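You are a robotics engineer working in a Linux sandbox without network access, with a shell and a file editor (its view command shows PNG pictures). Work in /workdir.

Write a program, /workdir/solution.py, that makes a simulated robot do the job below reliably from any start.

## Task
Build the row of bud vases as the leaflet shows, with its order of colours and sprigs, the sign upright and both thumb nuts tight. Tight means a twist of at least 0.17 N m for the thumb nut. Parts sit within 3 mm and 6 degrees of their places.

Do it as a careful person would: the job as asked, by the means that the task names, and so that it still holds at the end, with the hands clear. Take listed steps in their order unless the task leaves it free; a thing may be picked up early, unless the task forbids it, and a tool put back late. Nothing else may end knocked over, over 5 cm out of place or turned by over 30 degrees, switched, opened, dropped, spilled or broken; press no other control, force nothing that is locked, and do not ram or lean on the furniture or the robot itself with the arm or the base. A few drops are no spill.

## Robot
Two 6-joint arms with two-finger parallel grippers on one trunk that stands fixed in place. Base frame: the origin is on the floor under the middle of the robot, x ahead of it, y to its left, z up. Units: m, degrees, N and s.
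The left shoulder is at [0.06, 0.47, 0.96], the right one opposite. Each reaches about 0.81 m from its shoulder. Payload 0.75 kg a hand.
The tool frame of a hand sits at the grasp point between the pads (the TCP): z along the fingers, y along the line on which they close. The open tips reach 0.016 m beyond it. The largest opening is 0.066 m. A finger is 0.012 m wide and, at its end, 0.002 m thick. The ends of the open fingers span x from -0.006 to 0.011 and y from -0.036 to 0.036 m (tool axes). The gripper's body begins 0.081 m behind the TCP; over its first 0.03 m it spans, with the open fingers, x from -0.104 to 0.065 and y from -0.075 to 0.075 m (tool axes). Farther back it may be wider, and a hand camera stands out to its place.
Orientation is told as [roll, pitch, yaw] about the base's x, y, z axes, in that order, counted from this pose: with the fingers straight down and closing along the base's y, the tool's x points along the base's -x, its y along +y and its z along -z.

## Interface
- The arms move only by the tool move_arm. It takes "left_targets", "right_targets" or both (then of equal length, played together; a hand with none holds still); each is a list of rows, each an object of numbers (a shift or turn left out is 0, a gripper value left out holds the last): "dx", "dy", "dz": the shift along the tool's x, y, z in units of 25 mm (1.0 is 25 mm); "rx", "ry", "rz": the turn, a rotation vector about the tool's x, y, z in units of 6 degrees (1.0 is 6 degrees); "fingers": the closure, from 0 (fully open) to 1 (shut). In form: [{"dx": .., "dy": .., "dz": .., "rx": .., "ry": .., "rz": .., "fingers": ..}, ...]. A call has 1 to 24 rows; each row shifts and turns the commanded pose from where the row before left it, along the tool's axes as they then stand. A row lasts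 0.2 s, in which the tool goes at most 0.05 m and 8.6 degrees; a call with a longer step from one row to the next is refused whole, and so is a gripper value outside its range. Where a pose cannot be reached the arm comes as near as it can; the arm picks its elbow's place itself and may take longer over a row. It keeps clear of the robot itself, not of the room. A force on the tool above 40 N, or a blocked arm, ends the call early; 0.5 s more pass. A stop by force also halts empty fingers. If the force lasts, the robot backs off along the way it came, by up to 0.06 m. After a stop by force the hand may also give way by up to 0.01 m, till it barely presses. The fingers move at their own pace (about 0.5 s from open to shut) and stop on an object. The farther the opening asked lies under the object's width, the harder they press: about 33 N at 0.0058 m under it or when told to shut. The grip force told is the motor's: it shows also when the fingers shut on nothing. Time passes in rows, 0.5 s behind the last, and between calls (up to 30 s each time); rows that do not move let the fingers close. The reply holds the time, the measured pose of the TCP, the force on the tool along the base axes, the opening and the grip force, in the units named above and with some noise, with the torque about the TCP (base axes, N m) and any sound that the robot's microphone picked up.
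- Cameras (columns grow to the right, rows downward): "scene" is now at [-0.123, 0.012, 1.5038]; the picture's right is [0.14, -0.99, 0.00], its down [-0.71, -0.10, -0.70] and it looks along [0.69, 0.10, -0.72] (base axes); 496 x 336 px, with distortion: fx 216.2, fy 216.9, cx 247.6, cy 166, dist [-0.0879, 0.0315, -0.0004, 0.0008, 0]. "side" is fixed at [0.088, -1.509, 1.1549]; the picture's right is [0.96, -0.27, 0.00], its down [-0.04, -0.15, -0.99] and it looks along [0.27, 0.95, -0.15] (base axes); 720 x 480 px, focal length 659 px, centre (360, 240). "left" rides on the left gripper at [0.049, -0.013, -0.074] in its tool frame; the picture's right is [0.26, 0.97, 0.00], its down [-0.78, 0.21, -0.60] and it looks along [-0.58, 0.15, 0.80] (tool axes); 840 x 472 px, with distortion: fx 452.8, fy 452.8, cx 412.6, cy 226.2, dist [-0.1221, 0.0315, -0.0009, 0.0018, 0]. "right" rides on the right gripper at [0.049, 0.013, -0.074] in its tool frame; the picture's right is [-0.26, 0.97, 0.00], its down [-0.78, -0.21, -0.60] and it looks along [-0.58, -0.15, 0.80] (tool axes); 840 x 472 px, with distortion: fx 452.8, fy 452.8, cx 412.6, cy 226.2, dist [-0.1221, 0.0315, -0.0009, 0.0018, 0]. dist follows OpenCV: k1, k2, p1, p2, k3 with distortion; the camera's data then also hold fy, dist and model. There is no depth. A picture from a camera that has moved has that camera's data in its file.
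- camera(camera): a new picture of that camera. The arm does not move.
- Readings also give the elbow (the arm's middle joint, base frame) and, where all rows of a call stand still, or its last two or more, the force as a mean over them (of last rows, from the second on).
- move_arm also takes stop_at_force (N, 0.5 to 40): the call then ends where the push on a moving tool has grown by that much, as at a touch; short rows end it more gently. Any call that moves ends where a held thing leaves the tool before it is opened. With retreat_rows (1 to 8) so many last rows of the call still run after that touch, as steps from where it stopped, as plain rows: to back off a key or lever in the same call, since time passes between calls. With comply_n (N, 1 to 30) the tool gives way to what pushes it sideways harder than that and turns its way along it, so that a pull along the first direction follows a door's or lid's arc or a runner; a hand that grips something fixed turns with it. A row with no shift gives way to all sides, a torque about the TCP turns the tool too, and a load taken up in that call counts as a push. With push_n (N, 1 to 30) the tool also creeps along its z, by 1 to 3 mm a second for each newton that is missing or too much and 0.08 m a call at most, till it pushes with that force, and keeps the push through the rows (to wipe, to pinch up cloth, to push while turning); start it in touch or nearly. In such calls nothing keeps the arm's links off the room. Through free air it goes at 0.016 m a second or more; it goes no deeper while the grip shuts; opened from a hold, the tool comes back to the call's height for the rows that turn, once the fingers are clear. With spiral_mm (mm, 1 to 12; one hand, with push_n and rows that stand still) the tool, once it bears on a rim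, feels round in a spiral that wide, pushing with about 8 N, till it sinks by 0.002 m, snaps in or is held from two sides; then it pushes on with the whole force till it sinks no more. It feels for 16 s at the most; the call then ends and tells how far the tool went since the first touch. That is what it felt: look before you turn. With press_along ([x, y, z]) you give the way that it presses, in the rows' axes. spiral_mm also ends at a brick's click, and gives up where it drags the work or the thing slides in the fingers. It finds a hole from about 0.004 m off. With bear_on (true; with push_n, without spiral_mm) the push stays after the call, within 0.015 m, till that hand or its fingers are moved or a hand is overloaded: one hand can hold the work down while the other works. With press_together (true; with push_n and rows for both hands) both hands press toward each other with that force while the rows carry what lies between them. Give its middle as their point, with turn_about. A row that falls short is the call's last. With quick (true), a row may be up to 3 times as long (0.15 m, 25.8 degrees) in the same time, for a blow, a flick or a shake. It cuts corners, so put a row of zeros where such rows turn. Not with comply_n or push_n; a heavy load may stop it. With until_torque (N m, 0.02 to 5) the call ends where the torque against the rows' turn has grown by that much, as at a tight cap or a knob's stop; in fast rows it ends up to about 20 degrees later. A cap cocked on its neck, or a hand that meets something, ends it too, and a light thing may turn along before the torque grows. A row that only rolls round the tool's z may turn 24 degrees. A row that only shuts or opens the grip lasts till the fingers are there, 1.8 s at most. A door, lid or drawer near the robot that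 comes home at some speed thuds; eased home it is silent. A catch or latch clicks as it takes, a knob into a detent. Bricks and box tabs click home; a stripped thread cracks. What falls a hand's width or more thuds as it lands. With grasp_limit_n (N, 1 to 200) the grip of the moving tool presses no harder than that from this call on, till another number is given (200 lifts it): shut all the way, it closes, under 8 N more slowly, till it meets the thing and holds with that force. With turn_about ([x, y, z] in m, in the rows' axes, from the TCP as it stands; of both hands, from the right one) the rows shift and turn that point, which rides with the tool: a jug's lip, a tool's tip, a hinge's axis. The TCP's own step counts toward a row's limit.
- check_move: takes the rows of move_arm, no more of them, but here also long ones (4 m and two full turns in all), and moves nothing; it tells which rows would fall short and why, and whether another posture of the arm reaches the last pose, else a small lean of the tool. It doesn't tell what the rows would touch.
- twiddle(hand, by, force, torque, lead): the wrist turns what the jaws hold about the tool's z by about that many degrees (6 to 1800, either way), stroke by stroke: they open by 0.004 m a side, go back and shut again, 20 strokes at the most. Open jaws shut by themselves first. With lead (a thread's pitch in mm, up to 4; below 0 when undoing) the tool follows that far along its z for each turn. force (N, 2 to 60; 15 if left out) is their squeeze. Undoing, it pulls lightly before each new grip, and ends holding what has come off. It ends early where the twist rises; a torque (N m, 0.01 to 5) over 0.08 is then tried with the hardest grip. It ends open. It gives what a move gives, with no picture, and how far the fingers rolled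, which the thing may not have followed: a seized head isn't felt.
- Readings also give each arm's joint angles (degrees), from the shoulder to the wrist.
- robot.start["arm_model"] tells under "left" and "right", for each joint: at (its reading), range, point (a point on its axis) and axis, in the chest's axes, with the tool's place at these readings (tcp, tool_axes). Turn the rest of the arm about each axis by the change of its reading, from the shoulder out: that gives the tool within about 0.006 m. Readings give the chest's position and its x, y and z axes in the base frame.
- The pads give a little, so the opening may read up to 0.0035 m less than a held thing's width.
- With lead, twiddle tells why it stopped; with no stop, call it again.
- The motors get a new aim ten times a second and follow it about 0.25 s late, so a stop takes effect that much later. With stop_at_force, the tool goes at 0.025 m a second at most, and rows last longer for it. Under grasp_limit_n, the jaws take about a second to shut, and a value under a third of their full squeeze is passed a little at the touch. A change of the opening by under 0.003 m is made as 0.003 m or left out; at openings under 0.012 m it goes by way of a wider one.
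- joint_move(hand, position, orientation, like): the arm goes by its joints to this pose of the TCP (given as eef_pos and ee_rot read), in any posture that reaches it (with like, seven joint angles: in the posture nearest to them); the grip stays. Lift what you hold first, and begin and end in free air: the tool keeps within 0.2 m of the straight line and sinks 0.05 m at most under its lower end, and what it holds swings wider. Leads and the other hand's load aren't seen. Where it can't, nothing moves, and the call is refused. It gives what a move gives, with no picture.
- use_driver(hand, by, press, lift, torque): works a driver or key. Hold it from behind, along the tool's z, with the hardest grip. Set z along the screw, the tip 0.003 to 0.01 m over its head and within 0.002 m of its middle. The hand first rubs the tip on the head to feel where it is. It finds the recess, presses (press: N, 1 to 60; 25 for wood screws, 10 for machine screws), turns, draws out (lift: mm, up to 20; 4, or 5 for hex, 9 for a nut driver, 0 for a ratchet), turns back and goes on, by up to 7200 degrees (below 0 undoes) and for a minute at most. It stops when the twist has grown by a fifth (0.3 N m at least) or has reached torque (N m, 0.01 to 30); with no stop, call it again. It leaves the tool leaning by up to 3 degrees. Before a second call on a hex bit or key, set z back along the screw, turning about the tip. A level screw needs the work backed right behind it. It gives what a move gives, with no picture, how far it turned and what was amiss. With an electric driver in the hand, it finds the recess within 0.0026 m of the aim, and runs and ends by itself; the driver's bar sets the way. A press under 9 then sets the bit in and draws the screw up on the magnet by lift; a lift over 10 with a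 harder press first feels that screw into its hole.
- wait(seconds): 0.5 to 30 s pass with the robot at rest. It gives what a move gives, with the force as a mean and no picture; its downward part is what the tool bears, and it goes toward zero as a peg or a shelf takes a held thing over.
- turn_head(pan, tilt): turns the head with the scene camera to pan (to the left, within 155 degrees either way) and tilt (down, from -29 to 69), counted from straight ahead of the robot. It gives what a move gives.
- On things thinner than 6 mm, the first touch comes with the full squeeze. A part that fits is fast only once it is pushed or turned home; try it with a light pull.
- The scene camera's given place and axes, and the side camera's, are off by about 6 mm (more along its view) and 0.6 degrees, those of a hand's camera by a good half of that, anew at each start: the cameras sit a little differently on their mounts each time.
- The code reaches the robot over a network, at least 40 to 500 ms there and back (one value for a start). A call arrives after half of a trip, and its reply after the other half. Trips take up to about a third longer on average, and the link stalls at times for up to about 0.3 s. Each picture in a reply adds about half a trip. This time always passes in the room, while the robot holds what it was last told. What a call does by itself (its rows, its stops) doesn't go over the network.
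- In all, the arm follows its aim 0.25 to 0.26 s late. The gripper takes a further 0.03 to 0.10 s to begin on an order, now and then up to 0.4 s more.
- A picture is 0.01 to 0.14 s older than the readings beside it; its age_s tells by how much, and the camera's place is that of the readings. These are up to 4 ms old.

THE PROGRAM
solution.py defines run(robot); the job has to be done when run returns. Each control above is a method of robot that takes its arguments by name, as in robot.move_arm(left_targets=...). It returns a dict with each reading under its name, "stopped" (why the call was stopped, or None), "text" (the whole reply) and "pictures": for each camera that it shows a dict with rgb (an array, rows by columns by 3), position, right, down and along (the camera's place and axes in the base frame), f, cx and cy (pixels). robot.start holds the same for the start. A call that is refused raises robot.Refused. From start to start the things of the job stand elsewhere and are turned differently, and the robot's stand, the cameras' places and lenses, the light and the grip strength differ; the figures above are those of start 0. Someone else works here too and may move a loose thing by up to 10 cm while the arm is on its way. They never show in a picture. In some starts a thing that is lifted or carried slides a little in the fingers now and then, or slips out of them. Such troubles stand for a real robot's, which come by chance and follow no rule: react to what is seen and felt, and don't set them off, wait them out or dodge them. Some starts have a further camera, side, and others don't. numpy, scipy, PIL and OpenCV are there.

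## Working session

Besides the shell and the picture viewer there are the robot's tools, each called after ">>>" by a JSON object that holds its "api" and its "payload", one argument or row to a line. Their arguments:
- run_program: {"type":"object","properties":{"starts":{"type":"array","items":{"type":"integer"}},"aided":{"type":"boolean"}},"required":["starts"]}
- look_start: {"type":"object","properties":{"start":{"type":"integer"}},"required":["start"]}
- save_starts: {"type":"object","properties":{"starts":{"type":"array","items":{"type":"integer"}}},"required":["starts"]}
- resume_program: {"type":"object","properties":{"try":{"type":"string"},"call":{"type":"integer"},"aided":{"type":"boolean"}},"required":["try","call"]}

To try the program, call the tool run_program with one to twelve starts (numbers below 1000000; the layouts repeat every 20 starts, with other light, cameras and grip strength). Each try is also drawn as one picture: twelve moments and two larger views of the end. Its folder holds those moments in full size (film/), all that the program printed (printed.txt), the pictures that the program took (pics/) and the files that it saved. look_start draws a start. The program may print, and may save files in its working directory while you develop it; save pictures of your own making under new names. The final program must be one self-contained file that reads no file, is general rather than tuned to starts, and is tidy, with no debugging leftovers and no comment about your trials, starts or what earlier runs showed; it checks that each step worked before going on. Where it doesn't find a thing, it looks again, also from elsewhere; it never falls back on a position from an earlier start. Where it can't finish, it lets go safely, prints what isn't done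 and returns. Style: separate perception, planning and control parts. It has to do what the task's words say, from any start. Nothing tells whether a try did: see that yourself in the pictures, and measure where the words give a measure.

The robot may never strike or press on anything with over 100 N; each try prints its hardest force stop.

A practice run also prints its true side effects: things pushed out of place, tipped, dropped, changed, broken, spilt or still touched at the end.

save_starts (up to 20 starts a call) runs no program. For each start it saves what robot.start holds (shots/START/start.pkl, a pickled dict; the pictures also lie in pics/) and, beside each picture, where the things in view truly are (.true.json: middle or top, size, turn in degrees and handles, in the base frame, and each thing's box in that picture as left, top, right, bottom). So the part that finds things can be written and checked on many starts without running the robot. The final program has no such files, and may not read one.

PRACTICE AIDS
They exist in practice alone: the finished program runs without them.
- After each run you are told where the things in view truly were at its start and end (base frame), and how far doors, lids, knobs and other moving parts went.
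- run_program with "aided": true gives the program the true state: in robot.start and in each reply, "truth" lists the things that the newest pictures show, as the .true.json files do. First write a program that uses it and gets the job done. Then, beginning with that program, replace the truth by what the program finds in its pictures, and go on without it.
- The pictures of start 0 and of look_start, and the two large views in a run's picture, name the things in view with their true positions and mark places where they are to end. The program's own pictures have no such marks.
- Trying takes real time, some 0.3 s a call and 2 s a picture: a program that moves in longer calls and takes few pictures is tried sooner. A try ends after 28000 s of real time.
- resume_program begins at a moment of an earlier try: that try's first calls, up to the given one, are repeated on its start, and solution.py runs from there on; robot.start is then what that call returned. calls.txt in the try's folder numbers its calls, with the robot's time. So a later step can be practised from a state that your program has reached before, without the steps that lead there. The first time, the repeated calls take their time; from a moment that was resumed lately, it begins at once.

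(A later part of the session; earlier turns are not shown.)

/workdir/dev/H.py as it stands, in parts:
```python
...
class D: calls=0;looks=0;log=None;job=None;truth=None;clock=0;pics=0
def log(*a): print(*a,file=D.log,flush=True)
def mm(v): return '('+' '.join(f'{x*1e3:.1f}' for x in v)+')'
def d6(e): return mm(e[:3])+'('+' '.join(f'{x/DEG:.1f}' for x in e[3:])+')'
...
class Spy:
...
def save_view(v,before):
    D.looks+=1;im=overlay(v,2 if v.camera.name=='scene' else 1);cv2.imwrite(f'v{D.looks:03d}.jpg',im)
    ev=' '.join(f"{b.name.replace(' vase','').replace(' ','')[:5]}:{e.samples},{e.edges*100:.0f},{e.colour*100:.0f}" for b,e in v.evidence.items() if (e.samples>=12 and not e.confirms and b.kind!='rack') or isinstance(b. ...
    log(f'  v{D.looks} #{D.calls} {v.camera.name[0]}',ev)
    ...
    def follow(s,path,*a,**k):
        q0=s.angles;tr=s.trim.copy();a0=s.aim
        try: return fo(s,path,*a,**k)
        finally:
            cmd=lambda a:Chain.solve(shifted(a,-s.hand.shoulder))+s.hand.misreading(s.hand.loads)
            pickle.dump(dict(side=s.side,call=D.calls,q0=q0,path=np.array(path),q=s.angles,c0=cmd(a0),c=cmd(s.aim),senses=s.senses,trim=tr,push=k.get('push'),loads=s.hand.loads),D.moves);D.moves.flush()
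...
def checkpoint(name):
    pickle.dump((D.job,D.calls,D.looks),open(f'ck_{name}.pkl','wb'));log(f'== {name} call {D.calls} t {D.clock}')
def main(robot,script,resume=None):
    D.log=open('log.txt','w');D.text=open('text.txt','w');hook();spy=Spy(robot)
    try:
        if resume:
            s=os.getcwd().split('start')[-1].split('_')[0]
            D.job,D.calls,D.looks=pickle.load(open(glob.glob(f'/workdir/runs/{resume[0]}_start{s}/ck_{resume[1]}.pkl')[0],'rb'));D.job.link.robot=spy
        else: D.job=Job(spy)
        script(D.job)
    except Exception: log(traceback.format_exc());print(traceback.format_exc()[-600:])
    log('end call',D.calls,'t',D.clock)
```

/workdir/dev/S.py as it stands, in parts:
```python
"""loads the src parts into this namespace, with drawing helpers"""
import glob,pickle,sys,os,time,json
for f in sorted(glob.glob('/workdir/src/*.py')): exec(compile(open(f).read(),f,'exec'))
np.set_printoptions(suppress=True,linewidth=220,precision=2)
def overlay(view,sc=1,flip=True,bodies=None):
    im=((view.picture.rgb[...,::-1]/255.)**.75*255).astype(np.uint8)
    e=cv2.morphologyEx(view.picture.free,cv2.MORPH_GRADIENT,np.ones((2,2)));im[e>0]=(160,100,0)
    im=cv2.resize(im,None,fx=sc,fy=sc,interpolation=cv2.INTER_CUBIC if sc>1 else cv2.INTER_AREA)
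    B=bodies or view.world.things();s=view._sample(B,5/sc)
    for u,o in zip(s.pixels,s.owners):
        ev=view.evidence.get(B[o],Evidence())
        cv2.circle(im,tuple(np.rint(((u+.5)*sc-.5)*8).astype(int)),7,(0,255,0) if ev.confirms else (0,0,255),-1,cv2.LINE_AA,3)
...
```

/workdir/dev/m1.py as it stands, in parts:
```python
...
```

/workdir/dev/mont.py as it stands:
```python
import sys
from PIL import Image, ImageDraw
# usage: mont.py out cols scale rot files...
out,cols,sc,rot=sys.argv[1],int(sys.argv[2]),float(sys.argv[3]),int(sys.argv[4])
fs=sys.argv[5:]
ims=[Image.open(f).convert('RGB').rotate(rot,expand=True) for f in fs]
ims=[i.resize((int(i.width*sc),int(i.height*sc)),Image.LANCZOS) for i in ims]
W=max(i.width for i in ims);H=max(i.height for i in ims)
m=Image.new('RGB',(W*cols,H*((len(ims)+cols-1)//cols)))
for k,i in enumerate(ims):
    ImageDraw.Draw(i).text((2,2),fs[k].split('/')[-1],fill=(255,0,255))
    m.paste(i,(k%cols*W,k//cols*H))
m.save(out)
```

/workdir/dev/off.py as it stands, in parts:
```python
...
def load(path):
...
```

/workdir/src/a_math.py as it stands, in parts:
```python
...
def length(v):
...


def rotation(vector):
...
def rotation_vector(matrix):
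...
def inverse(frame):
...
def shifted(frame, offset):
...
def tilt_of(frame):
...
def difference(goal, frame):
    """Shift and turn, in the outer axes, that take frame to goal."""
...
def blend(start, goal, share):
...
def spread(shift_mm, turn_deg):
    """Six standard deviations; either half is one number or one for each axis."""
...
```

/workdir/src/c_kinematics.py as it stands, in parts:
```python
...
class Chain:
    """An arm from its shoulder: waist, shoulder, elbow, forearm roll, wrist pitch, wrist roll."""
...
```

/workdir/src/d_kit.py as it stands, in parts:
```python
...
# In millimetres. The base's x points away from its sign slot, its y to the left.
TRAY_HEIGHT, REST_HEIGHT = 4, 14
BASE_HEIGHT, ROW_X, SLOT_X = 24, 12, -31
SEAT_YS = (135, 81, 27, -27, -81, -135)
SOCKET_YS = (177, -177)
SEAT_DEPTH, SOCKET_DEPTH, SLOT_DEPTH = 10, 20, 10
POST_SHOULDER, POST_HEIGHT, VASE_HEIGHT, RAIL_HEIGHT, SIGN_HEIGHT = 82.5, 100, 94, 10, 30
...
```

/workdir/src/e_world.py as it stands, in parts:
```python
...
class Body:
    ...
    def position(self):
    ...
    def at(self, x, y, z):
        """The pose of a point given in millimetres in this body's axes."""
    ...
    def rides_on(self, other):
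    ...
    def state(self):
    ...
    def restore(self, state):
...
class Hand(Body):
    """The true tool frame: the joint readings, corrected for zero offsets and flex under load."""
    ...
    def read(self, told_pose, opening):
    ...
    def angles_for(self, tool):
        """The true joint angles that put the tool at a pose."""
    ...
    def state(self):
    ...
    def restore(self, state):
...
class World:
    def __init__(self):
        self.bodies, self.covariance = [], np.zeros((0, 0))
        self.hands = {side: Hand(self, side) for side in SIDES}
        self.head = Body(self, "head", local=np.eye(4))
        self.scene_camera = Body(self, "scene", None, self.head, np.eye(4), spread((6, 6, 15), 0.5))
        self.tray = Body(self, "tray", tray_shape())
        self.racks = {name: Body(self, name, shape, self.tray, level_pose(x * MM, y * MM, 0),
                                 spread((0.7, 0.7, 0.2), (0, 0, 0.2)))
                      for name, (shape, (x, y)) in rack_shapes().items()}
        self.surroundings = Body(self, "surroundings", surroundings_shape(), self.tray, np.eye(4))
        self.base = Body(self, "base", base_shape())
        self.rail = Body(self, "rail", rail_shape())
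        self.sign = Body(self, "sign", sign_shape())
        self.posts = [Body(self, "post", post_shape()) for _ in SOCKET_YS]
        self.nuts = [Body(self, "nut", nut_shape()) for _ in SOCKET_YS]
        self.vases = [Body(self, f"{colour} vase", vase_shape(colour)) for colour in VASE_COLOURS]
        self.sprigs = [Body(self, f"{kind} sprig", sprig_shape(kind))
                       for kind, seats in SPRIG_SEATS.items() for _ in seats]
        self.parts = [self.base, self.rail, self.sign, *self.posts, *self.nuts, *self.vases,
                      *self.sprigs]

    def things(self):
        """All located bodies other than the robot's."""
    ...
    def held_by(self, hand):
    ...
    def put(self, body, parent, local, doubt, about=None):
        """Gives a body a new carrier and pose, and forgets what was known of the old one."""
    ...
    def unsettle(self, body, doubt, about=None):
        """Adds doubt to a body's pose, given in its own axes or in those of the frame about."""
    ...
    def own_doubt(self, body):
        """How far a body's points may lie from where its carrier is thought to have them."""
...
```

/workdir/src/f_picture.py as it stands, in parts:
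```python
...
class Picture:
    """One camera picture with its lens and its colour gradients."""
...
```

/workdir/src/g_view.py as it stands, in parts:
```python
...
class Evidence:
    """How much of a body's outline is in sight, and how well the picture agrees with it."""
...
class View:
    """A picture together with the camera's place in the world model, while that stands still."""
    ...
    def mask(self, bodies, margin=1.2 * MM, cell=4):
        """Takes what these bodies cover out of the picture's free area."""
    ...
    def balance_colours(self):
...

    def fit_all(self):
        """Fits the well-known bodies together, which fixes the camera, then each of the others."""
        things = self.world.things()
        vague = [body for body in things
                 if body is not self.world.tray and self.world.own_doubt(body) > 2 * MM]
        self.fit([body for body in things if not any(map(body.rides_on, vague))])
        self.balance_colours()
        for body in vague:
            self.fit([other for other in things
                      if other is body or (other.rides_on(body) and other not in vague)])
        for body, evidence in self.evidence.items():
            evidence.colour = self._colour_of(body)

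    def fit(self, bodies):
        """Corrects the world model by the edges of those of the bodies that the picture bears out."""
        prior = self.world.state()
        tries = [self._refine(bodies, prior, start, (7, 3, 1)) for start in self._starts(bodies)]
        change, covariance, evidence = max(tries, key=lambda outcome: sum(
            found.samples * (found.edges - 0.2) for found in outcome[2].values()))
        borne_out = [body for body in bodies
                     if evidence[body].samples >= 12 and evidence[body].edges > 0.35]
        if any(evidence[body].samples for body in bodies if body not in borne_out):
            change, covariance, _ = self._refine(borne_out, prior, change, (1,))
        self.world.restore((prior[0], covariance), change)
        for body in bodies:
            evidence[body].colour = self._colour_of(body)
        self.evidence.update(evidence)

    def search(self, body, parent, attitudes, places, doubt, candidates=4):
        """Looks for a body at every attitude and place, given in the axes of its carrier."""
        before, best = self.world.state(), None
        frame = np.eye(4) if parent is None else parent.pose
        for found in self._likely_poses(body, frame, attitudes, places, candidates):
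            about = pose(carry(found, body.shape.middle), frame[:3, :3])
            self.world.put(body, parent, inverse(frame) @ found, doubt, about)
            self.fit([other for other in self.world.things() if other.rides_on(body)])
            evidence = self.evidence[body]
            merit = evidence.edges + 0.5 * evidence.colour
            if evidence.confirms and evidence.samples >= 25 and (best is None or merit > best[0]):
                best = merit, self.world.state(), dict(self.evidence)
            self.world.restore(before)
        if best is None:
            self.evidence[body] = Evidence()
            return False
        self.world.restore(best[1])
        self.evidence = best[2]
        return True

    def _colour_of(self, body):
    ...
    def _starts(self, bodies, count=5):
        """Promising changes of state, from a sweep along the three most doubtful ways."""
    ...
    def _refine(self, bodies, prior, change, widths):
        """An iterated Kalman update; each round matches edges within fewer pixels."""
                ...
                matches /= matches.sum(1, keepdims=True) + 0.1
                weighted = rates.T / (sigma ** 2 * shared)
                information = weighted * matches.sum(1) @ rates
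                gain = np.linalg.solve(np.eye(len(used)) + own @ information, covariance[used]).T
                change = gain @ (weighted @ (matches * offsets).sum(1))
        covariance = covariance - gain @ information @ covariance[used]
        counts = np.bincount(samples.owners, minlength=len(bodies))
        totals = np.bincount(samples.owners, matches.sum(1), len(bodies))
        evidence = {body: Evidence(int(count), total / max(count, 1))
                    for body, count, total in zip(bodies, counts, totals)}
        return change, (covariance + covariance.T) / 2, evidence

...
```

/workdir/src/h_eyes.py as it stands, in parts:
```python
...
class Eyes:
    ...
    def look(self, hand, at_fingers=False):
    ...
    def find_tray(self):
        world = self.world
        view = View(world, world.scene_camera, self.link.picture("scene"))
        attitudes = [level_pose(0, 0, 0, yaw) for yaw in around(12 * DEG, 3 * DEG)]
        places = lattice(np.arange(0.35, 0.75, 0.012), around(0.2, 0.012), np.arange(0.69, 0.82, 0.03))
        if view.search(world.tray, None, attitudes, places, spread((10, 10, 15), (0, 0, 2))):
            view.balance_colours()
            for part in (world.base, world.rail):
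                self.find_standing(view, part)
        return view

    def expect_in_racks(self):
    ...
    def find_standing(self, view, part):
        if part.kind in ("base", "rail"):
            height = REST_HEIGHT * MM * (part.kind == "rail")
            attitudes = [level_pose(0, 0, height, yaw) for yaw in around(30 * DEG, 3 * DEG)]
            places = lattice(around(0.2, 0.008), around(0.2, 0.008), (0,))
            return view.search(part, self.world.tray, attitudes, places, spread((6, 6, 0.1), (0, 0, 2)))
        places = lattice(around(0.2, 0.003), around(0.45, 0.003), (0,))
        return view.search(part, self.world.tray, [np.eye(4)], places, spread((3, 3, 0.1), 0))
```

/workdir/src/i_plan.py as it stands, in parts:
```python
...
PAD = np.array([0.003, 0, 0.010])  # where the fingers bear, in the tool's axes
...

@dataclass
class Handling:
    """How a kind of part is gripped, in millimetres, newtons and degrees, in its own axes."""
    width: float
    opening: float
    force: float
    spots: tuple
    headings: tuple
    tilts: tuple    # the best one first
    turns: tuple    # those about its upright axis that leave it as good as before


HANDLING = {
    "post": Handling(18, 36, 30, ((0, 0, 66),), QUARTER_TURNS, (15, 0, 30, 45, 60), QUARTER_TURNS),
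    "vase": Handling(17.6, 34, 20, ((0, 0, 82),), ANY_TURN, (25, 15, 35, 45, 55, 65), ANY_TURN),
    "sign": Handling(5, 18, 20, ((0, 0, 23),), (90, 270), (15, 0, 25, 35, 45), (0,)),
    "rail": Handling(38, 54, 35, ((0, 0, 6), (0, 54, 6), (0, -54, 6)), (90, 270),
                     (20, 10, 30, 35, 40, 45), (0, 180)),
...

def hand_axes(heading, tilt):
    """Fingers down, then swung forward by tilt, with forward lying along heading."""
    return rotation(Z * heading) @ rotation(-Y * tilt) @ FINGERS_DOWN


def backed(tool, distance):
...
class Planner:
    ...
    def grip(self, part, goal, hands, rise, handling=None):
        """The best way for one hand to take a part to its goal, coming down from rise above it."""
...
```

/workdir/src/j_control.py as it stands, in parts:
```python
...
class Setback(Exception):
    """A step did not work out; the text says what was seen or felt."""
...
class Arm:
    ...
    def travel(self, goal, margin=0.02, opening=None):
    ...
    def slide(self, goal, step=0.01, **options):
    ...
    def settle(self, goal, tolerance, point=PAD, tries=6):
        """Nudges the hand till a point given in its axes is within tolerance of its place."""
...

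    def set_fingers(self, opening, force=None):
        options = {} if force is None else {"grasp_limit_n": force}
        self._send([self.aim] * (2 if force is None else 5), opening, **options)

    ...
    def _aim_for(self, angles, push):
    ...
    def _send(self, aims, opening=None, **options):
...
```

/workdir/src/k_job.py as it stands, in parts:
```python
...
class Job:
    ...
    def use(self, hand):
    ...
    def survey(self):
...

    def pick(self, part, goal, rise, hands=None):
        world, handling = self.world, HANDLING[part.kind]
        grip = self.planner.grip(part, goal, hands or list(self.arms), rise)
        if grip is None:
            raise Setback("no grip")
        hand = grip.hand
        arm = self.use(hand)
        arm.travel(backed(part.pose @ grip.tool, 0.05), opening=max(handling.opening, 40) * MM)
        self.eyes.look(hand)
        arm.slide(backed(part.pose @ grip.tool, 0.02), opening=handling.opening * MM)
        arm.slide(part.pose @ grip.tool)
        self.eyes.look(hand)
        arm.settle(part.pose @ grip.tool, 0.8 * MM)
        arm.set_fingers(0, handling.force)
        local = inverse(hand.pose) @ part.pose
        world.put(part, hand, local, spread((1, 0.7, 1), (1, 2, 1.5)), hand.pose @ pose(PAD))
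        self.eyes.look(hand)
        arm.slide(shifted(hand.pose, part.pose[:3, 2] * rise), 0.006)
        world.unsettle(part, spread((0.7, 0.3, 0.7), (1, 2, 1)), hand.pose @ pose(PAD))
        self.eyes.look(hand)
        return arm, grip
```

View /workdir/dev/m.png

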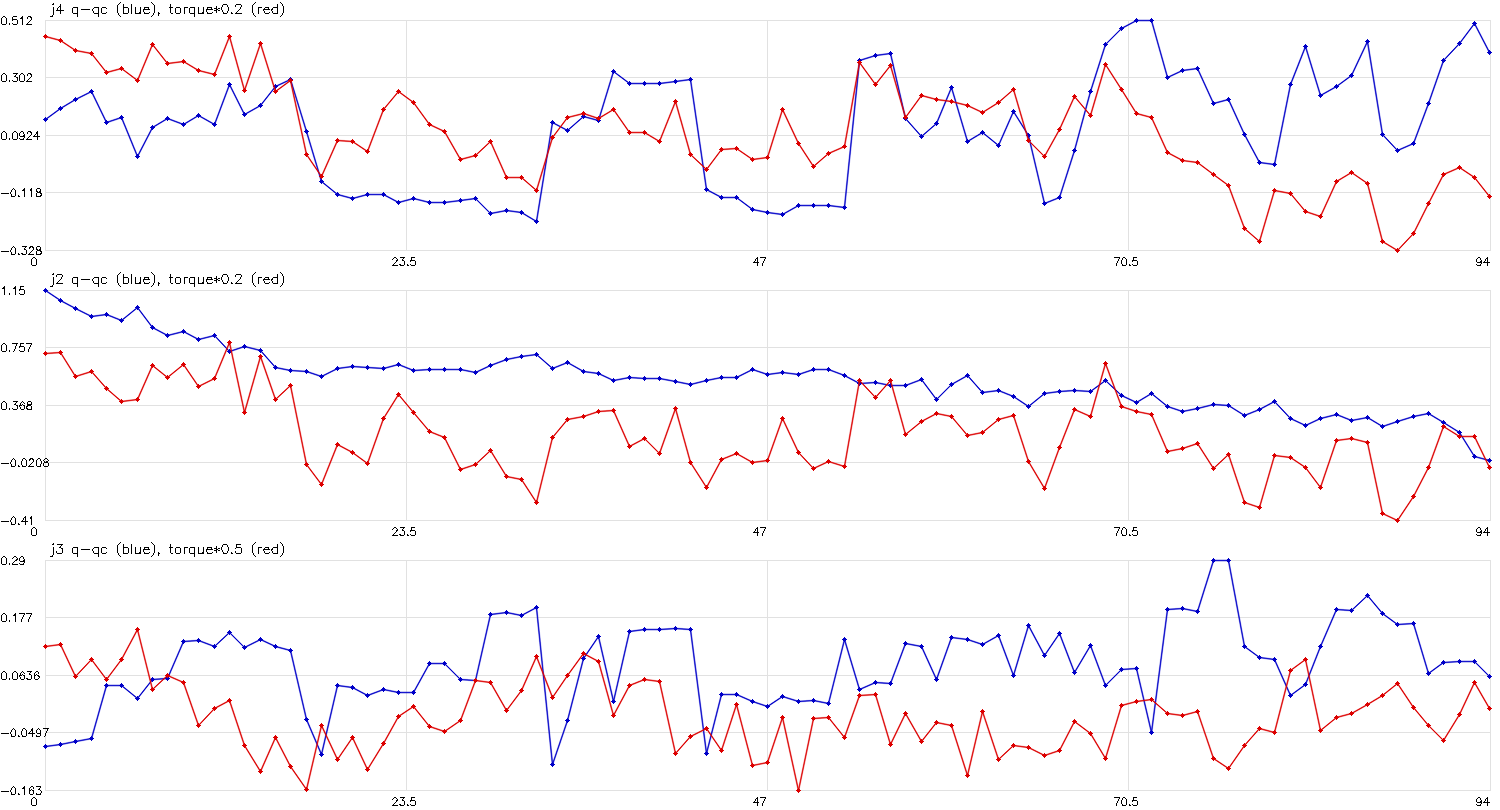

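```bash
cd /workdir; grep -io '[^|]*\(sound\|click\|thud\|heard\)[^|]*' runs/007_start1/text.txt | sort | uniq -c | head; cd src; python3 - <<'E'
s=open('d_kit.py').read()
s=s.replace("TRAY_HEIGHT, REST_HEIGHT = 4, 14","TRAY_HEIGHT, REST_HEIGHT = 6, 14").replace("SLOT_DEPTH = 10, 20, 10","SLOT_DEPTH = 9, 18, 8")
open('d_kit.py','w').write(s)
s=open('i_plan.py').read()
s=s.replace('Handling(5, 18, 20, ((0, 0, 23),), (90, 270), (15, 0, 25, 35, 45), (0,))','Handling(5, 11, 20, ((0, 0, 27),), (90, 270), (0, 10, 20, 30), (0,))')
s=s.replace('''def hand_axes(''','''@dataclass
class Seat:
    """Where a part belongs: it enters depth above its home, and is pressed there with force."""
    carrier: Body
    local: np.ndarray
    depth: float
    force: float

    @property
    def pose(self):
        return self.carrier.pose @ self.local


def hand_axes(''')
open('i_plan.py','w').write(s)
s=open('g_view.py').read()
s=s.replace('''    def search(self''','''    def refit(self, body, doubts, about=None):
        """Lets a body shift by each of the doubts in turn, where that fits its edges clearly better."""
        before, kept = self.world.state(), (self.world.state(), dict(self.evidence))
        for doubt in doubts:
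            self.world.restore(before)
            self.world.unsettle(body, doubt, about)
            self.fit([other for other in self.world.things() if other.rides_on(body)])
            if self.evidence[body].confirms and self.evidence[body].edges > kept[1][body].edges + 0.04:
                kept = self.world.state(), dict(self.evidence)
        self.world.restore(kept[0])
        self.evidence = kept[1]
        return self.evidence[body].confirms

    def search(self''')
open('g_view.py','w').write(s)
s=open('k_job.py').read()
s=s[:s.index("    def pick(")]+'''    def pick(self, part, grip, rise):
        world, handling, hand = self.world, HANDLING[part.kind], grip.hand
        arm = self.use(hand)
        arm.travel(backed(part.pose @ grip.tool, 0.05), opening=max(handling.opening, 40) * MM)
        self.eyes.look(hand)
        arm.slide(backed(part.pose @ grip.tool, 0.02), opening=max(handling.opening, 20) * MM)
        arm.slide(part.pose @ grip.tool)
        self.eyes.look(hand)
        arm.settle(part.pose @ grip.tool, 0.9 * MM)
        arm.set_fingers(0, handling.force)
        local = inverse(hand.pose) @ part.pose
        world.put(part, hand, local, spread((0.7, 0.7, 0.7), (0.7, 1, 1.5)), hand.pose @ pose(PAD))
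        self.check_hold(hand)
        arm.slide(shifted(hand.pose, part.pose[:3, 2] * rise), 0.006)
        self.check_hold(hand)

    def check_hold(self, hand):
        part, pad = self.world.held_by(hand), hand.pose @ pose(PAD)
        self.world.unsettle(part, spread(0.2, 0.2), pad)
        view = self.eyes.look(hand)
        view.refit(part, (spread((2, 0.3, 2), (1, 3, 1)), spread((6, 0.5, 6), (2, 10, 2))), pad)
        log("   hold", hand.opening, d6(difference(part.local, inverse(self.grip.tool))))

    def insert(self, part, grip, seat):
        arm, hand = self.arms[grip.hand], grip.hand

        def above(height, aside=0):
            return shifted(seat.pose @ grip.turn, Z * height + aside) @ inverse(part.local)

        def height():
            log("   at", d6(difference(part.pose, seat.pose @ grip.turn)), self.link.readings[hand.side + "_force"])
            return part.position[2] - seat.pose[2, 3]

        arm.travel(above(seat.depth + 0.016))
        for attempt in range(12):
            aside = rotation(Z * attempt * 2.4) @ X * 0.5 * MM * np.sqrt(max(attempt - 1, 0))
            if attempt % 2 == 0:
                self.check_hold(hand)
            arm.settle(above(seat.depth + 2.5 * MM, aside), 0.8 * MM, part.local[:3, 3])
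            arm.slide(above(seat.depth - 3 * MM, aside), 2 * MM, push=np.zeros(3))
            if height() > seat.depth - 2 * MM:
                self.wiggle(arm, above(seat.depth - MM, aside), 1.5 * MM, 2)
            self.world.unsettle(self.world.base, spread((0.5, 0.5, 0), (0, 0, 0.2)))
            if height() < seat.depth - 2 * MM:
                break
            arm.slide(above(seat.depth + 4 * MM))
        else:
            raise Setback(f"the {part.name} did not enter its place")
        for attempt in range(12):
            left = height()
            if left < MM:
                break
            arm.slide(above(max(left - 6 * MM, -MM)), 2 * MM, push=np.zeros(3))
            if height() > max(left - 2 * MM, MM):
                self.wiggle(arm, above(left - 2 * MM), MM, min(3 + attempt, seat.force))
        arm.slide(above(height()), push=-Z * seat.force)
        height()

    def wiggle(self, arm, tool, radius, force):
        angles = np.linspace(0, 4 * np.pi, 13)[1:]
        offsets = np.c_[np.cos(angles), np.sin(angles), 0 * angles] * np.sin(angles / 4)[:, None] * radius
        arm.follow([arm.hand.angles_for(shifted(tool, offset)) for offset in offsets], push=-Z * force)

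    def release(self, part, seat):
        hand = part.parent
        arm = self.arms[hand]
        arm.relax()
        arm.set_fingers(HANDLING[part.kind].opening * MM)
        self.world.put(part, seat.carrier, seat.local @ self.grip.turn, spread((0.7, 0.7, 0.5), (0.5, 0.5, 1)))
        arm.slide(backed(hand.pose, 0.05))
        view = self.eyes.look(hand)
        view.refit(part, (spread(2, 2), spread(6, 5)))
        log("   released", d6(difference(part.pose, seat.pose @ self.grip.turn)), view.evidence[part])

    def move(self, part, seat, rise=0.03):
        self.grip = grip = self.planner.grip(part, seat.pose, list(self.arms), max(rise, seat.depth + 0.016))
        log(part.name, grip.hand.side, "tilt", round(180 - tilt_of(grip.tool) / DEG), mm(grip.tool[:3, 3]))
        self.pick(part, grip, rise)
        self.insert(part, grip, seat)
        self.release(part, seat)
'''
open('k_job.py','w').write(s)
s=open('j_control.py').read()
s=s.replace('''    def set_fingers(''','''    def relax(self):
        """Aims so that the hand stays where it is and presses on nothing."""
        self.senses = 1 - self.senses
        other = self._aim_for(self.angles, np.zeros(3))
        self.senses = 1 - self.senses
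        self._send([blend(other, self._aim_for(self.angles, np.zeros(3)), 0.5)])

    def set_fingers(''')
open('j_control.py','w').write(s)
E
cd ..; sed -i "s/ or isinstance(b.parent,Hand) and b.kind!='finger')/)/" dev/H.py; sed -i "s/print(traceback.format_exc()\[-600:\])/print('EXC')/" dev/H.py
cat > solution.py <<'E'
import sys; sys.path.insert(0,'/workdir/dev')
from H import *
def seat(c,x,y,z,d,f): return Seat(c,pose(np.array([x,y,z])*MM),d*MM,f)
def script(j):
    w=j.world
    j.move(w.posts[1],seat(w.base,ROW_X,-177,6,18,10))
    j.move(w.posts[0],seat(w.tray,-205,-20,-6,4,1))
    j.move(w.posts[0],seat(w.base,ROW_X,177,6,18,10));checkpoint('posts')
    for v,y in zip(w.vases,SEAT_YS): j.move(v,seat(w.base,ROW_X,y,15,9,4))
    checkpoint('vases')
    j.move(w.sign,seat(w.base,SLOT_X,0,16,8,5),.02);checkpoint('sign')
def run(robot): main(robot,lambda j:(j.survey(),checkpoint('survey'),script(j)))
E
cat > dev/lg.sh <<'E'
#!/bin/bash
# lg.sh run start
grep -v '^  v[0-9]* #[0-9]* . $' /workdir/runs/$1_start$2/log.txt
E
chmod +x dev/lg.sh; python3 -c "import solution"
```

```text
(no output)
```

>>> {"api": "run_program", "payload": {
  "starts": [2,3],
  "aided": true
}}

```text
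start 2: the program ran to its end; ended at 457 s after 256 calls; force stops 0; side effects: none; picture: runs/008_start2/film.png
truly, at the start (base frame, m): vase stand base middle [0.457, 0.022, 0.761], turned -90.0 degrees; square post middle [0.492, -0.243, 0.799], turned -90.0 degrees; square post middle [0.492, -0.323, 0.799], turned -90.0 degrees; red bud vase middle [0.582, 0.277, 0.796], turned -90.0 degrees; money plant sprig middle [0.656, -0.235, 0.835], turned -90.0 degrees; orange bud vase middle [0.497, 0.277, 0.796], turned -40.0 degrees; yellow silk flower middle [0.58, -0.231, 0.824], turned -90.0 degrees; white bud vase middle [0.582, 0.342, 0.796], turned 10.0 degrees; money plant sprig middle [0.656, -0.295, 0.835], turned -90.0 degrees; green bud vase middle [0.497, 0.407, 0.796], turned 60.0 degrees; yellow silk flower middle [0.58, -0.291, 0.824], turned -90.0 degrees; blue bud vase middle [0.582, 0.407, 0.796], turned 110.0 degrees; money plant sprig middle [0.656, -0.355, 0.835], turned -90.0 degrees; purple bud vase middle [0.497, 0.342, 0.796], turned 160.0 degrees; yellow silk flower middle [0.58, -0.351, 0.824], turned -90.0 degrees; neck rail middle [0.587, 0.022, 0.768], turned -90.0 degrees
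truly, at the end (base frame, m): vase stand base middle [0.457, 0.022, 0.761], turned -90.0 degrees; square post middle [0.328, -0.001, 0.79], turned 0.0 degrees; square post middle [0.469, -0.155, 0.805], turned -90.0 degrees; red bud vase middle [0.554, 0.233, 0.768], turned -16.0 degrees; money plant sprig middle [0.656, -0.235, 0.835], turned -90.0 degrees; orange bud vase middle [0.444, 0.309, 0.779], turned -74.0 degrees; yellow silk flower middle [0.58, -0.23, 0.824], turned -90.0 degrees; white bud vase middle [0.582, 0.343, 0.796], turned 13.0 degrees; money plant sprig middle [0.656, -0.295, 0.835], turned -90.0 degrees; green bud vase middle [0.499, 0.406, 0.796], turned 55.0 degrees; yellow silk flower middle [0.58, -0.29, 0.824], turned -90.0 degrees; blue bud vase middle [0.58, 0.488, 0.761], turned -154.0 degrees; money plant sprig middle [0.656, -0.355, 0.835], turned -90.0 degrees; purple bud vase middle [0.497, 0.342, 0.796], turned 157.0 degrees; yellow silk flower middle [0.58, -0.35, 0.824], turned -90.0 degrees; neck rail middle [0.588, 0.022, 0.768], turned -91.0 degrees
EXC

start 3: the program ran to its end; ended at 708 s after 332 calls; force stops 0; side effects: none; picture: runs/008_start3/film.png
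truly, at the start (base frame, m): vase stand base middle [0.457, 0.022, 0.761], turned -90.0 degrees; square post middle [0.492, -0.243, 0.799], turned -90.0 degrees; square post middle [0.492, -0.323, 0.799], turned -90.0 degrees; red bud vase middle [0.582, 0.277, 0.796], turned -90.0 degrees; money plant sprig middle [0.656, -0.235, 0.835], turned -90.0 degrees; orange bud vase middle [0.497, 0.277, 0.796], turned -40.0 degrees; yellow silk flower middle [0.58, -0.231, 0.824], turned -90.0 degrees; white bud vase middle [0.582, 0.342, 0.796], turned 10.0 degrees; money plant sprig middle [0.656, -0.295, 0.835], turned -90.0 degrees; green bud vase middle [0.497, 0.407, 0.796], turned 60.0 degrees; yellow silk flower middle [0.58, -0.291, 0.824], turned -90.0 degrees; blue bud vase middle [0.582, 0.407, 0.796], turned 110.0 degrees; money plant sprig middle [0.656, -0.355, 0.835], turned -90.0 degrees; purple bud vase middle [0.497, 0.342, 0.796], turned 160.0 degrees; yellow silk flower middle [0.58, -0.351, 0.824], turned -90.0 degrees; neck rail middle [0.587, 0.022, 0.768], turned -90.0 degrees
truly, at the end (base frame, m): vase stand base middle [0.457, 0.022, 0.761], turned -90.0 degrees; square post middle [0.469, 0.199, 0.805], turned 90.0 degrees; square post middle [0.47, -0.155, 0.805], turned -90.0 degrees; red bud vase middle [0.469, 0.158, 0.811], turned -131.0 degrees; money plant sprig middle [0.656, -0.235, 0.835], turned -90.0 degrees; orange bud vase middle [0.47, 0.104, 0.811], turned -57.0 degrees; yellow silk flower middle [0.58, -0.231, 0.824], turned -90.0 degrees; white bud vase middle [0.47, 0.049, 0.811], turned -36.0 degrees; money plant sprig middle [0.656, -0.295, 0.835], turned -90.0 degrees; green bud vase middle [0.47, -0.005, 0.811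], turned 51.0 degrees; yellow silk flower middle [0.58, -0.291, 0.824], turned -90.0 degrees; blue bud vase middle [0.471, -0.059, 0.811], turned 82.0 degrees; money plant sprig middle [0.656, -0.355, 0.835], turned -90.0 degrees; purple bud vase middle [0.47, -0.112, 0.811], turned -172.0 degrees; yellow silk flower middle [0.58, -0.35, 0.824], turned -90.0 degrees; neck rail middle [0.587, 0.022, 0.768], turned -90.0 degrees
EXC
```

```bash
cd /workdir; dev/lg.sh 008 2 | cut -c1-150 | head -48; echo; dev/lg.sh 008 3 | grep -v "hold\|^    " | cut -c1-110 | uniq | tail -42
```

```text
  v2 #12 l base:301,27,56 rail:113,34,39 sign:57,37,48
  v3 #14 l tray:118,14,92 red:53,17,53 orang:106,23,64 white:79,22,38 green:86,25,53 blue:73,13,18 purpl:97,16,54 base:120,35,75 rail:91,34,69
  v4 #17 l base:411,8,44 red:104,28,80 orang:72,21,89 white:114,8,56 rail:411,30,80 flowe:24,3,9 flowe:16,13,6
  v5 #19 l money:40,37,14
  v6 #21 l tray:122,33,81 base:509,11,83 rail:201,38,62 sign:71,10,79 red:48,9,6 orang:21,19,50 green:23,28,6 purpl:25,14,50
  v7 #25 r tray:93,24,96 base:304,29,83 rail:42,20,85 post:56,21,78 money:15,23,33
  v9 #30 r rail:434,38,88 red:52,19,53 blue:15,9,41
  v11 #34 r rail:203,39,76 money:50,9,5
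== survey call 34 t 91.6
post right tilt 15 (0.3 0.0 76.4)
  v14 #42 r rail:27,34,50
   hold 0.017 (0.4 -0.2 -0.1)(0.1 0.5 -0.2)
   hold 0.017 (0.5 -0.2 0.0)(-0.0 0.6 -0.4)
  v16 #46 r rail:205,27,91
   hold 0.017 (0.6 -0.1 0.1)(-0.1 0.7 -0.6)
   at (-1.0 0.1 15.1)(0.0 0.1 0.1) [-1.5, -3.3, 3.2]
   at (-1.0 0.1 15.1)(0.0 0.1 0.1) [-1.5, -3.3, 3.2]
   at (-1.0 0.1 15.1)(0.0 0.1 0.1) [-1.5, -3.3, 3.2]
   at (-0.9 0.4 9.0)(-0.2 0.4 0.3) [-2.2, -2.1, 2.5]
   at (-0.9 0.4 9.0)(-0.2 0.4 0.3) [-2.2, -2.1, 2.5]
   at (-0.3 0.4 3.9)(-0.1 0.1 0.4) [1.0, 0.0, 3.4]
   at (-0.3 0.4 3.9)(-0.1 0.1 0.4) [1.0, 0.0, 3.4]
   at (-0.8 0.5 -0.2)(-0.1 0.2 0.5) [-1.0, -1.3, 3.4]
   at (-0.8 0.5 -0.2)(-0.1 0.2 0.5) [-1.0, -1.3, 3.4]
   at (-0.8 0.5 -0.2)(-0.1 0.2 0.5) [-1.0, -1.3, 3.4]
   at (-0.6 0.6 -1.1)(0.0 0.0 0.1) [3.8, 3.5, 11.0]
  v17 #60 r rail:226,36,82 money:62,11,4
   released (0.3 -0.0 0.1)(-0.1 0.2 -0.2) Evidence(samples=129, edges=np.float64(0.7911804512108987), colour=0.6003262419031087)
post right tilt 15 (0.3 0.0 76.4)
  v18 #62 r rail:247,37,84 money:49,38,34
   hold 0.017 (0.2 -0.1 -0.1)(-0.1 0.1 -0.7)
   hold 0.017 (0.6 0.1 0.2)(-0.3 0.5 -0.7)
  v22 #73 r sign:35,40,82 green:19,23,5
   hold 0.017 (0.6 -0.0 0.4)(-0.3 0.6 -0.6)
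   at (-1.0 -1.9 -1.0)(-0.3 0.2 -0.0) [-1.8, -0.2, 2.8]
   at (-1.0 -1.9 -1.0)(-0.3 0.2 -0.0) [-1.8, -0.2, 2.8]
   at (-1.0 -1.9 -1.0)(-0.3 0.2 -0.0) [-1.8, -0.2, 2.8]
   at (-1.0 -1.9 -1.0)(-0.3 0.2 -0.0) [-1.8, -0.2, 2.8]
   at (-1.7 -2.5 -3.5)(-0.4 0.3 -0.1) [-5.1, -8.5, 3.4]
  v23 #85 r tray:113,35,97 sign:33,36,79 orang:32,13,13 green:32,35,24 purpl:48,14,31
   released (-1.5 -0.6 -0.6)(0.5 0.1 -0.6) Evidence(samples=132, edges=np.float64(0.7955261764287489), colour=0.6376693545505361)
post left tilt 15 (-0.3 0.0 76.4)
  v24 #90 l tray:124,11,60 base:384,24,52 rail:97,24,44 post:127,28,8 nut:26,21,7 nut:31,15,31
  v25 #93 l tray:100,21,39 base:272,38,66 post:192,32,11 nut:28,23,18 nut:33,11,19
  v26 #96 l tray:22,6,50 base:281,37,57 post:71,41,9
   hold 0.0 (-1.4 2.3 -1.2)(-0.7 -0.1 1.7)
  v27 #98 l tray:31,37,50 base:357,24,28 rail:56,35,19 post:72,48,2
   hold 0.0 (-1.4 2.4 -1.3)(-0.8 -0.1 1.7)

   at (-0.3 -0.6 1.0)(-0.2 0.1 -0.2) [-7.0, 6.8, 3.9]
   released (0.2 -0.5 0.2)(0.1 0.3 -0.0) Evidence(samples=84, edges=np.float64(0.841706478717572), colour=0.86
blue vase left tilt 35 (-2.3 2.3 91.9)
  v58 #270 l post:44,72,29
   at (-1.5 -0.8 7.8)(-0.4 0.2 -0.1) [4.3, -4.4, 3.5]
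   at (-3.7 1.9 4.8)(0.4 0.5 -0.3) [14.7, -18.1, -5.3]
   at (-1.6 1.1 1.5)(-0.2 0.2 0.4) [-1.5, 0.1, 5.1]
   at (-1.2 -0.2 1.5)(-0.1 0.3 -0.0) [-13.1, 13.6, 3.2]
   at (-1.6 0.2 1.2)(-0.2 0.2 -0.1) [11.8, -15.1, -0.9]
   at (-0.9 -0.3 1.2)(-0.3 0.1 0.1) [-4.3, 4.7, 3.5]
   at (-1.0 -0.4 1.3)(-0.2 0.3 -0.0) [10.0, -12.5, 0.2]
   at (-0.3 -2.8 1.5)(-0.7 -0.1 0.3) [-2.7, 2.7, 3.1]
   at (-2.2 0.9 1.2)(-0.3 0.1 0.2) [7.9, -9.5, -0.3]
   at (-0.9 -0.6 1.1)(-0.4 0.1 0.4) [-12.4, 13.3, 2.6]
   at (-1.4 0.8 1.3)(-0.1 0.2 -0.1) [4.8, -7.4, -0.2]
   at (-0.8 -0.0 1.3)(-0.2 0.0 -0.0) [-5.4, 7.5, 3.1]
   at (-2.1 0.5 1.1)(0.0 0.3 -0.1) [0.7, -2.5, -0.8]
   at (-0.7 -0.1 1.2)(-0.0 0.1 -0.0) [-11.5, 12.5, 2.2]
   at (-1.3 0.0 1.1)(-0.2 0.3 -0.0) [9.9, -12.5, -1.5]
   at (-0.4 -1.2 1.7)(-0.3 -0.2 0.1) [1.6, -1.0, 2.4]
   at (-2.4 1.0 1.1)(-0.1 0.4 0.1) [11.5, -13.7, -0.6]
   at (-1.0 0.0 1.1)(-0.3 0.1 0.0) [-7.2, 7.2, 3.7]
   at (-1.6 1.0 1.1)(-0.1 0.1 0.1) [3.9, -4.4, -1.1]
   at (-0.8 -0.5 1.0)(-0.3 0.2 0.0) [-12.5, 14.7, 2.9]
   at (-0.7 -0.6 1.0)(-0.3 0.2 0.1) [-9.1, 11.1, 5.2]
   released (0.7 -0.2 0.5)(-0.1 0.2 0.0) Evidence(samples=85, edges=np.float64(0.8571664540999523), colour=0.8
purple vase left tilt 45 (0.0 4.9 91.2)
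  v61 #307 l post:42,78,21 green:12,35,50
   at (-0.8 -1.8 7.0)(-0.3 -0.1 -0.2) [-0.2, 0.6, 3.9]
   at (-1.9 1.5 1.9)(0.5 0.6 -0.1) [12.6, -17.6, -5.2]
   at (-0.6 -1.2 1.0)(-0.2 0.1 -0.2) [-0.1, -1.1, 4.8]
   at (-1.0 0.8 1.0)(0.1 0.1 -0.1) [11.2, -15.5, -2.9]
   released (0.6 0.2 0.1)(-0.2 0.2 0.0) Evidence(samples=80, edges=np.float64(0.832471081054915), colour=0.894
== vases call 332 t 707.6
Traceback (most recent call last):
  File "/workdir/dev/H.py", line 55, in main
  File "solution.py", line 12, in <lambda>
  File "solution.py", line 11, in script
  File "/workdir/src/k_job.py", line 120, in move
AttributeError: 'NoneType' object has no attribute 'hand'

end call 332 t 707.6
```

View /workdir/runs/008_start2/film.png

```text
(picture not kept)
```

```bash
cd /workdir; python3 dev/mont.py dev/m.png 2 0.9 0 runs/008_start2/v00{1,2}.jpg; cat > dev/R.py <<'E'
from H import *
from plot import grid
D.log=sys.stdout
def rl(run,s,k):
    w,c,d=pickle.load(gzip.open(f'/workdir/runs/{run}_start{s}/w{k:03d}.gz'));d['rgb']=cv2.imdecode(d['rgb'],1)
    v=View(w,w.scene_camera if c=='scene' else w.hands[c].camera,Picture(d));return w,v,w.hands.get(c)
def ck(run,s,name): return pickle.load(open(f'/workdir/runs/{run}_start{s}/ck_{name}.pkl','rb'))[0]
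E
cd dev; python3 - <<'E'
from R import *
for s in(2,3):
  w,v,h=rl('008',s,2);print(w.tray.position,w.base.local[:3,3]*1e3,w.rail.local[:3,3]*1e3,w.own_doubt(w.base),w.scene_camera.local[:3,3]*1e3)
  w=ck('008',s,'posts').world
  for h in w.hands.values(): print(h.errors/DEG,h.camera.local[:3,3]*1e3,(h.parent.position-h.shoulder)*1e3,rotation_vector(h.parent.pose)/DEG)
E
```

```text
[0.57 0.02 0.71] [-76.99   0.76   0.  ] [50.81 -1.05 14.  ] 0.002111720195734649 [ 4.04 -3.23 42.59]
[-1.33 -0.49 -1.61 -2.67  6.07 -1.27  0.    0.08 -0.19 -0.09  0.16  0.  ] [ 47.78 -11.54 -71.7 ] [-1.24 -9.3  11.3 ] [ 0.3  -0.81  0.  ]
[ 0.11  0.26 -0.29 -2.37  1.31 -0.88  0.    0.02 -0.03  0.24  0.13  0.  ] [ 52.37  14.77 -79.36] [ 13.31   7.28 -19.28] [-0.24 -0.1   0.  ]
[0.54 0.01 0.75] [-78.19   3.47  -0.  ] [51.51  0.13 14.  ] 0.002103457262648419 [-0.66 -0.85  7.14]
[ 0.29  0.14  0.06 -2.31 -0.22 -1.72  0.    0.    0.02 -0.41 -0.01  0.  ] [ 49.53 -12.34 -74.44] [ 2.33 -0.1   0.3 ] [-0.32 -0.28 -0.  ]
[-0.56  0.24 -0.02  1.45  0.21  0.4   0.   -0.01 -0.01  0.16  0.02  0.  ] [ 53.43  12.8  -77.44] [ 0.48 -5.23  2.38] [0.08 0.05 0.  ]
```

View /workdir/dev/m.png

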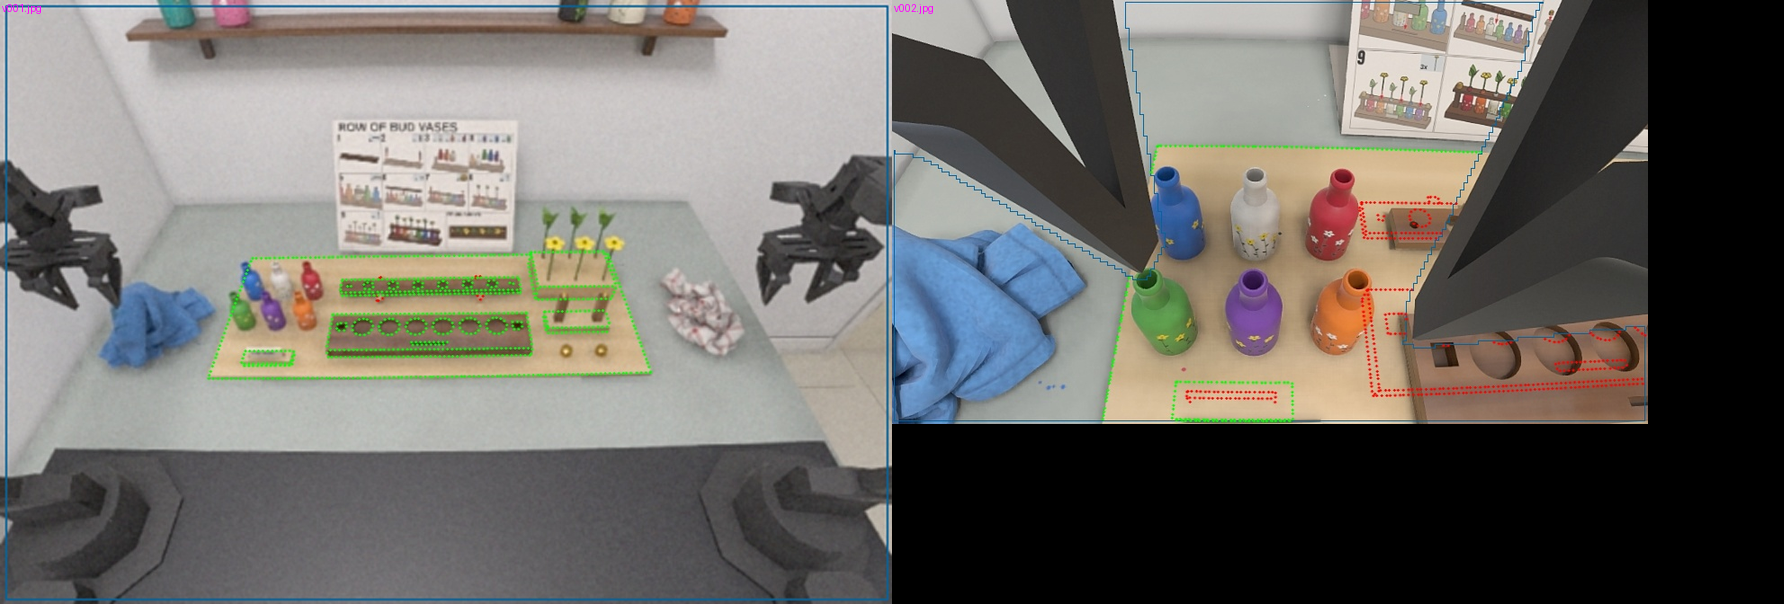

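```bash
cd /workdir/src; python3 - <<'E'
s=open('g_view.py').read()
a=s.index("    def fit_all(");b=s.index("        change, covariance, evidence = max(tries")
s=s[:a]+'''    def fit_all(self):
        """Fits the well-known bodies together, which fixes the camera, then each of the others."""
        world, before = self.world, self.world.state()
        things = world.things()
        camera_doubt = length(world.doubt(self.camera, world.tray, self.camera.at(0, 0, 200)[:3, 3])[:3])
        vague = [body for body in things[1:] if world.own_doubt(body) > max(2 * MM, camera_doubt)]
        self.fit([body for body in things if not any(map(body.rides_on, vague))])
        if camera_doubt > 3 * MM and self.agreement() < 0.6:
            world.restore(before)
            self.evidence = {body: Evidence() for body in things}
            return
        self.balance_colours()
        for body in vague:
            self.fit([other for other in things
                      if other is body or (other.rides_on(body) and other not in vague)])
        for body, evidence in self.evidence.items():
            evidence.colour = self._colour_of(body)

    def agreement(self):
        """The share of all edges in sight that the picture bears out; low where there are few."""
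        seen = [self.evidence.get(body, Evidence()) for body in self.world.things()]
        return sum(e.samples * e.edges for e in seen) / max(sum(e.samples for e in seen), 200)

    def fit(self, bodies, sweep=True):
        """Corrects the world model by the edges of those of the bodies that the picture bears out."""
        prior = self.world.state()
        starts = self._starts(bodies) if sweep else [np.zeros(len(prior[1]))]
        tries = [self._refine(bodies, prior, start, (7, 7, 3, 1)[len(starts) == 1:]) for start in starts]
'''+s[b:]
s=s.replace('''            self.world.put(body, parent, inverse(frame) @ found, doubt, about)
            self.fit([other for other in self.world.things() if other.rides_on(body)])''','''            self.world.put(body, parent, inverse(frame) @ found, doubt, about)
            self.fit([other for other in self.world.things() if other.rides_on(body)], sweep=False)''')
s=s.replace("Evidence(int(count), total / max(count, 1))","Evidence(int(count), float(total / max(count, 1)))")
open('g_view.py','w').write(s)
s=open('h_eyes.py').read()
s=s.replace("spread((10, 10, 15), (0, 0, 2))","spread(100, (0, 0, 5))").replace("spread((6, 6, 0.1), (0, 0, 2))","spread((15, 15, 0.1), (0, 0, 4))").replace("spread((3, 3, 0.1), 0)","spread((6, 6, 0.1), 0)")
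open('h_eyes.py','w').write(s)
s=open('e_world.py').read()
s=s.replace("spread((6, 6, 15), 0.5)","spread((7, 7, 18), 0.5)")
open('e_world.py','w').write(s)
E
cd ../dev; cat > t6.py <<'E'
from R import *
rng=np.random.default_rng(0)
class L:
    def __init__(s,p): s.p=p
    def picture(s,c): return s.p
for run,s in [a.split(':') for a in sys.argv[1:]]:
    w,v,_=rl(run,s,1);e=Eyes(L(v.picture),w);e.find_tray();e.expect_in_racks();print(run,s,w.tray.position*1e3);st=w.state()
    for k in range(2,12):
        w2,v2,h2=rl(run,s,k);h=w.hands[h2.side];out=[];ref=None
        for t in range(6):
            w.restore(st);h.errors=h.errors+np.r_[Hand.OFFSET_DOUBT*rng.normal(size=6)*.7*(t>0),np.zeros(6)]
            h.read(shifted(Chain(h2.readings).tool,h.shoulder),h2.opening);v2.picture.free[3:-3,3:-3]=1
            v=View(w,h.camera,v2.picture);v.fit(list(h.fingers.values()));v.mask(h.fingers.values());v.fit_all()
            out.append(f'{v.agreement()*100:.0f}')
        print(k,' '.join(out),end=' | ')
    print()
E
python3 t6.py 008:2 & python3 t6.py 008:3 > /tmp/o; wait; cat /tmp/o
```

```text
008 2 [534.87  39.01 739.93]
2 83 84 83 83 83 84 | 3 71 70 71 70 0 70 | 4 78 78 78 78 78 78 | 5 84 84 84 0 68 0 | 6 87 86 87 87 87 85 | 7 77 77 77 77 77 77 | 8 80 80 76 79 76 80 | 9 74 75 75 75 74 74 | 10 62 81 76 61 60 82 | 11 84 84 84 84 84 84 | 
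008 3 [532.35  10.63 755.66]
2 82 81 81 80 82 81 | 3 74 74 74 74 74 74 | 4 78 79 78 78 78 78 | 5 85 85 85 85 85 85 | 6 82 82 82 82 82 82 | 7 81 81 81 81 81 81 | 8 82 82 82 82 82 82 | 9 77 77 77 77 77 77 | 10 86 86 0 86 86 86 | 11 85 85 85 85 85 85 | 
```

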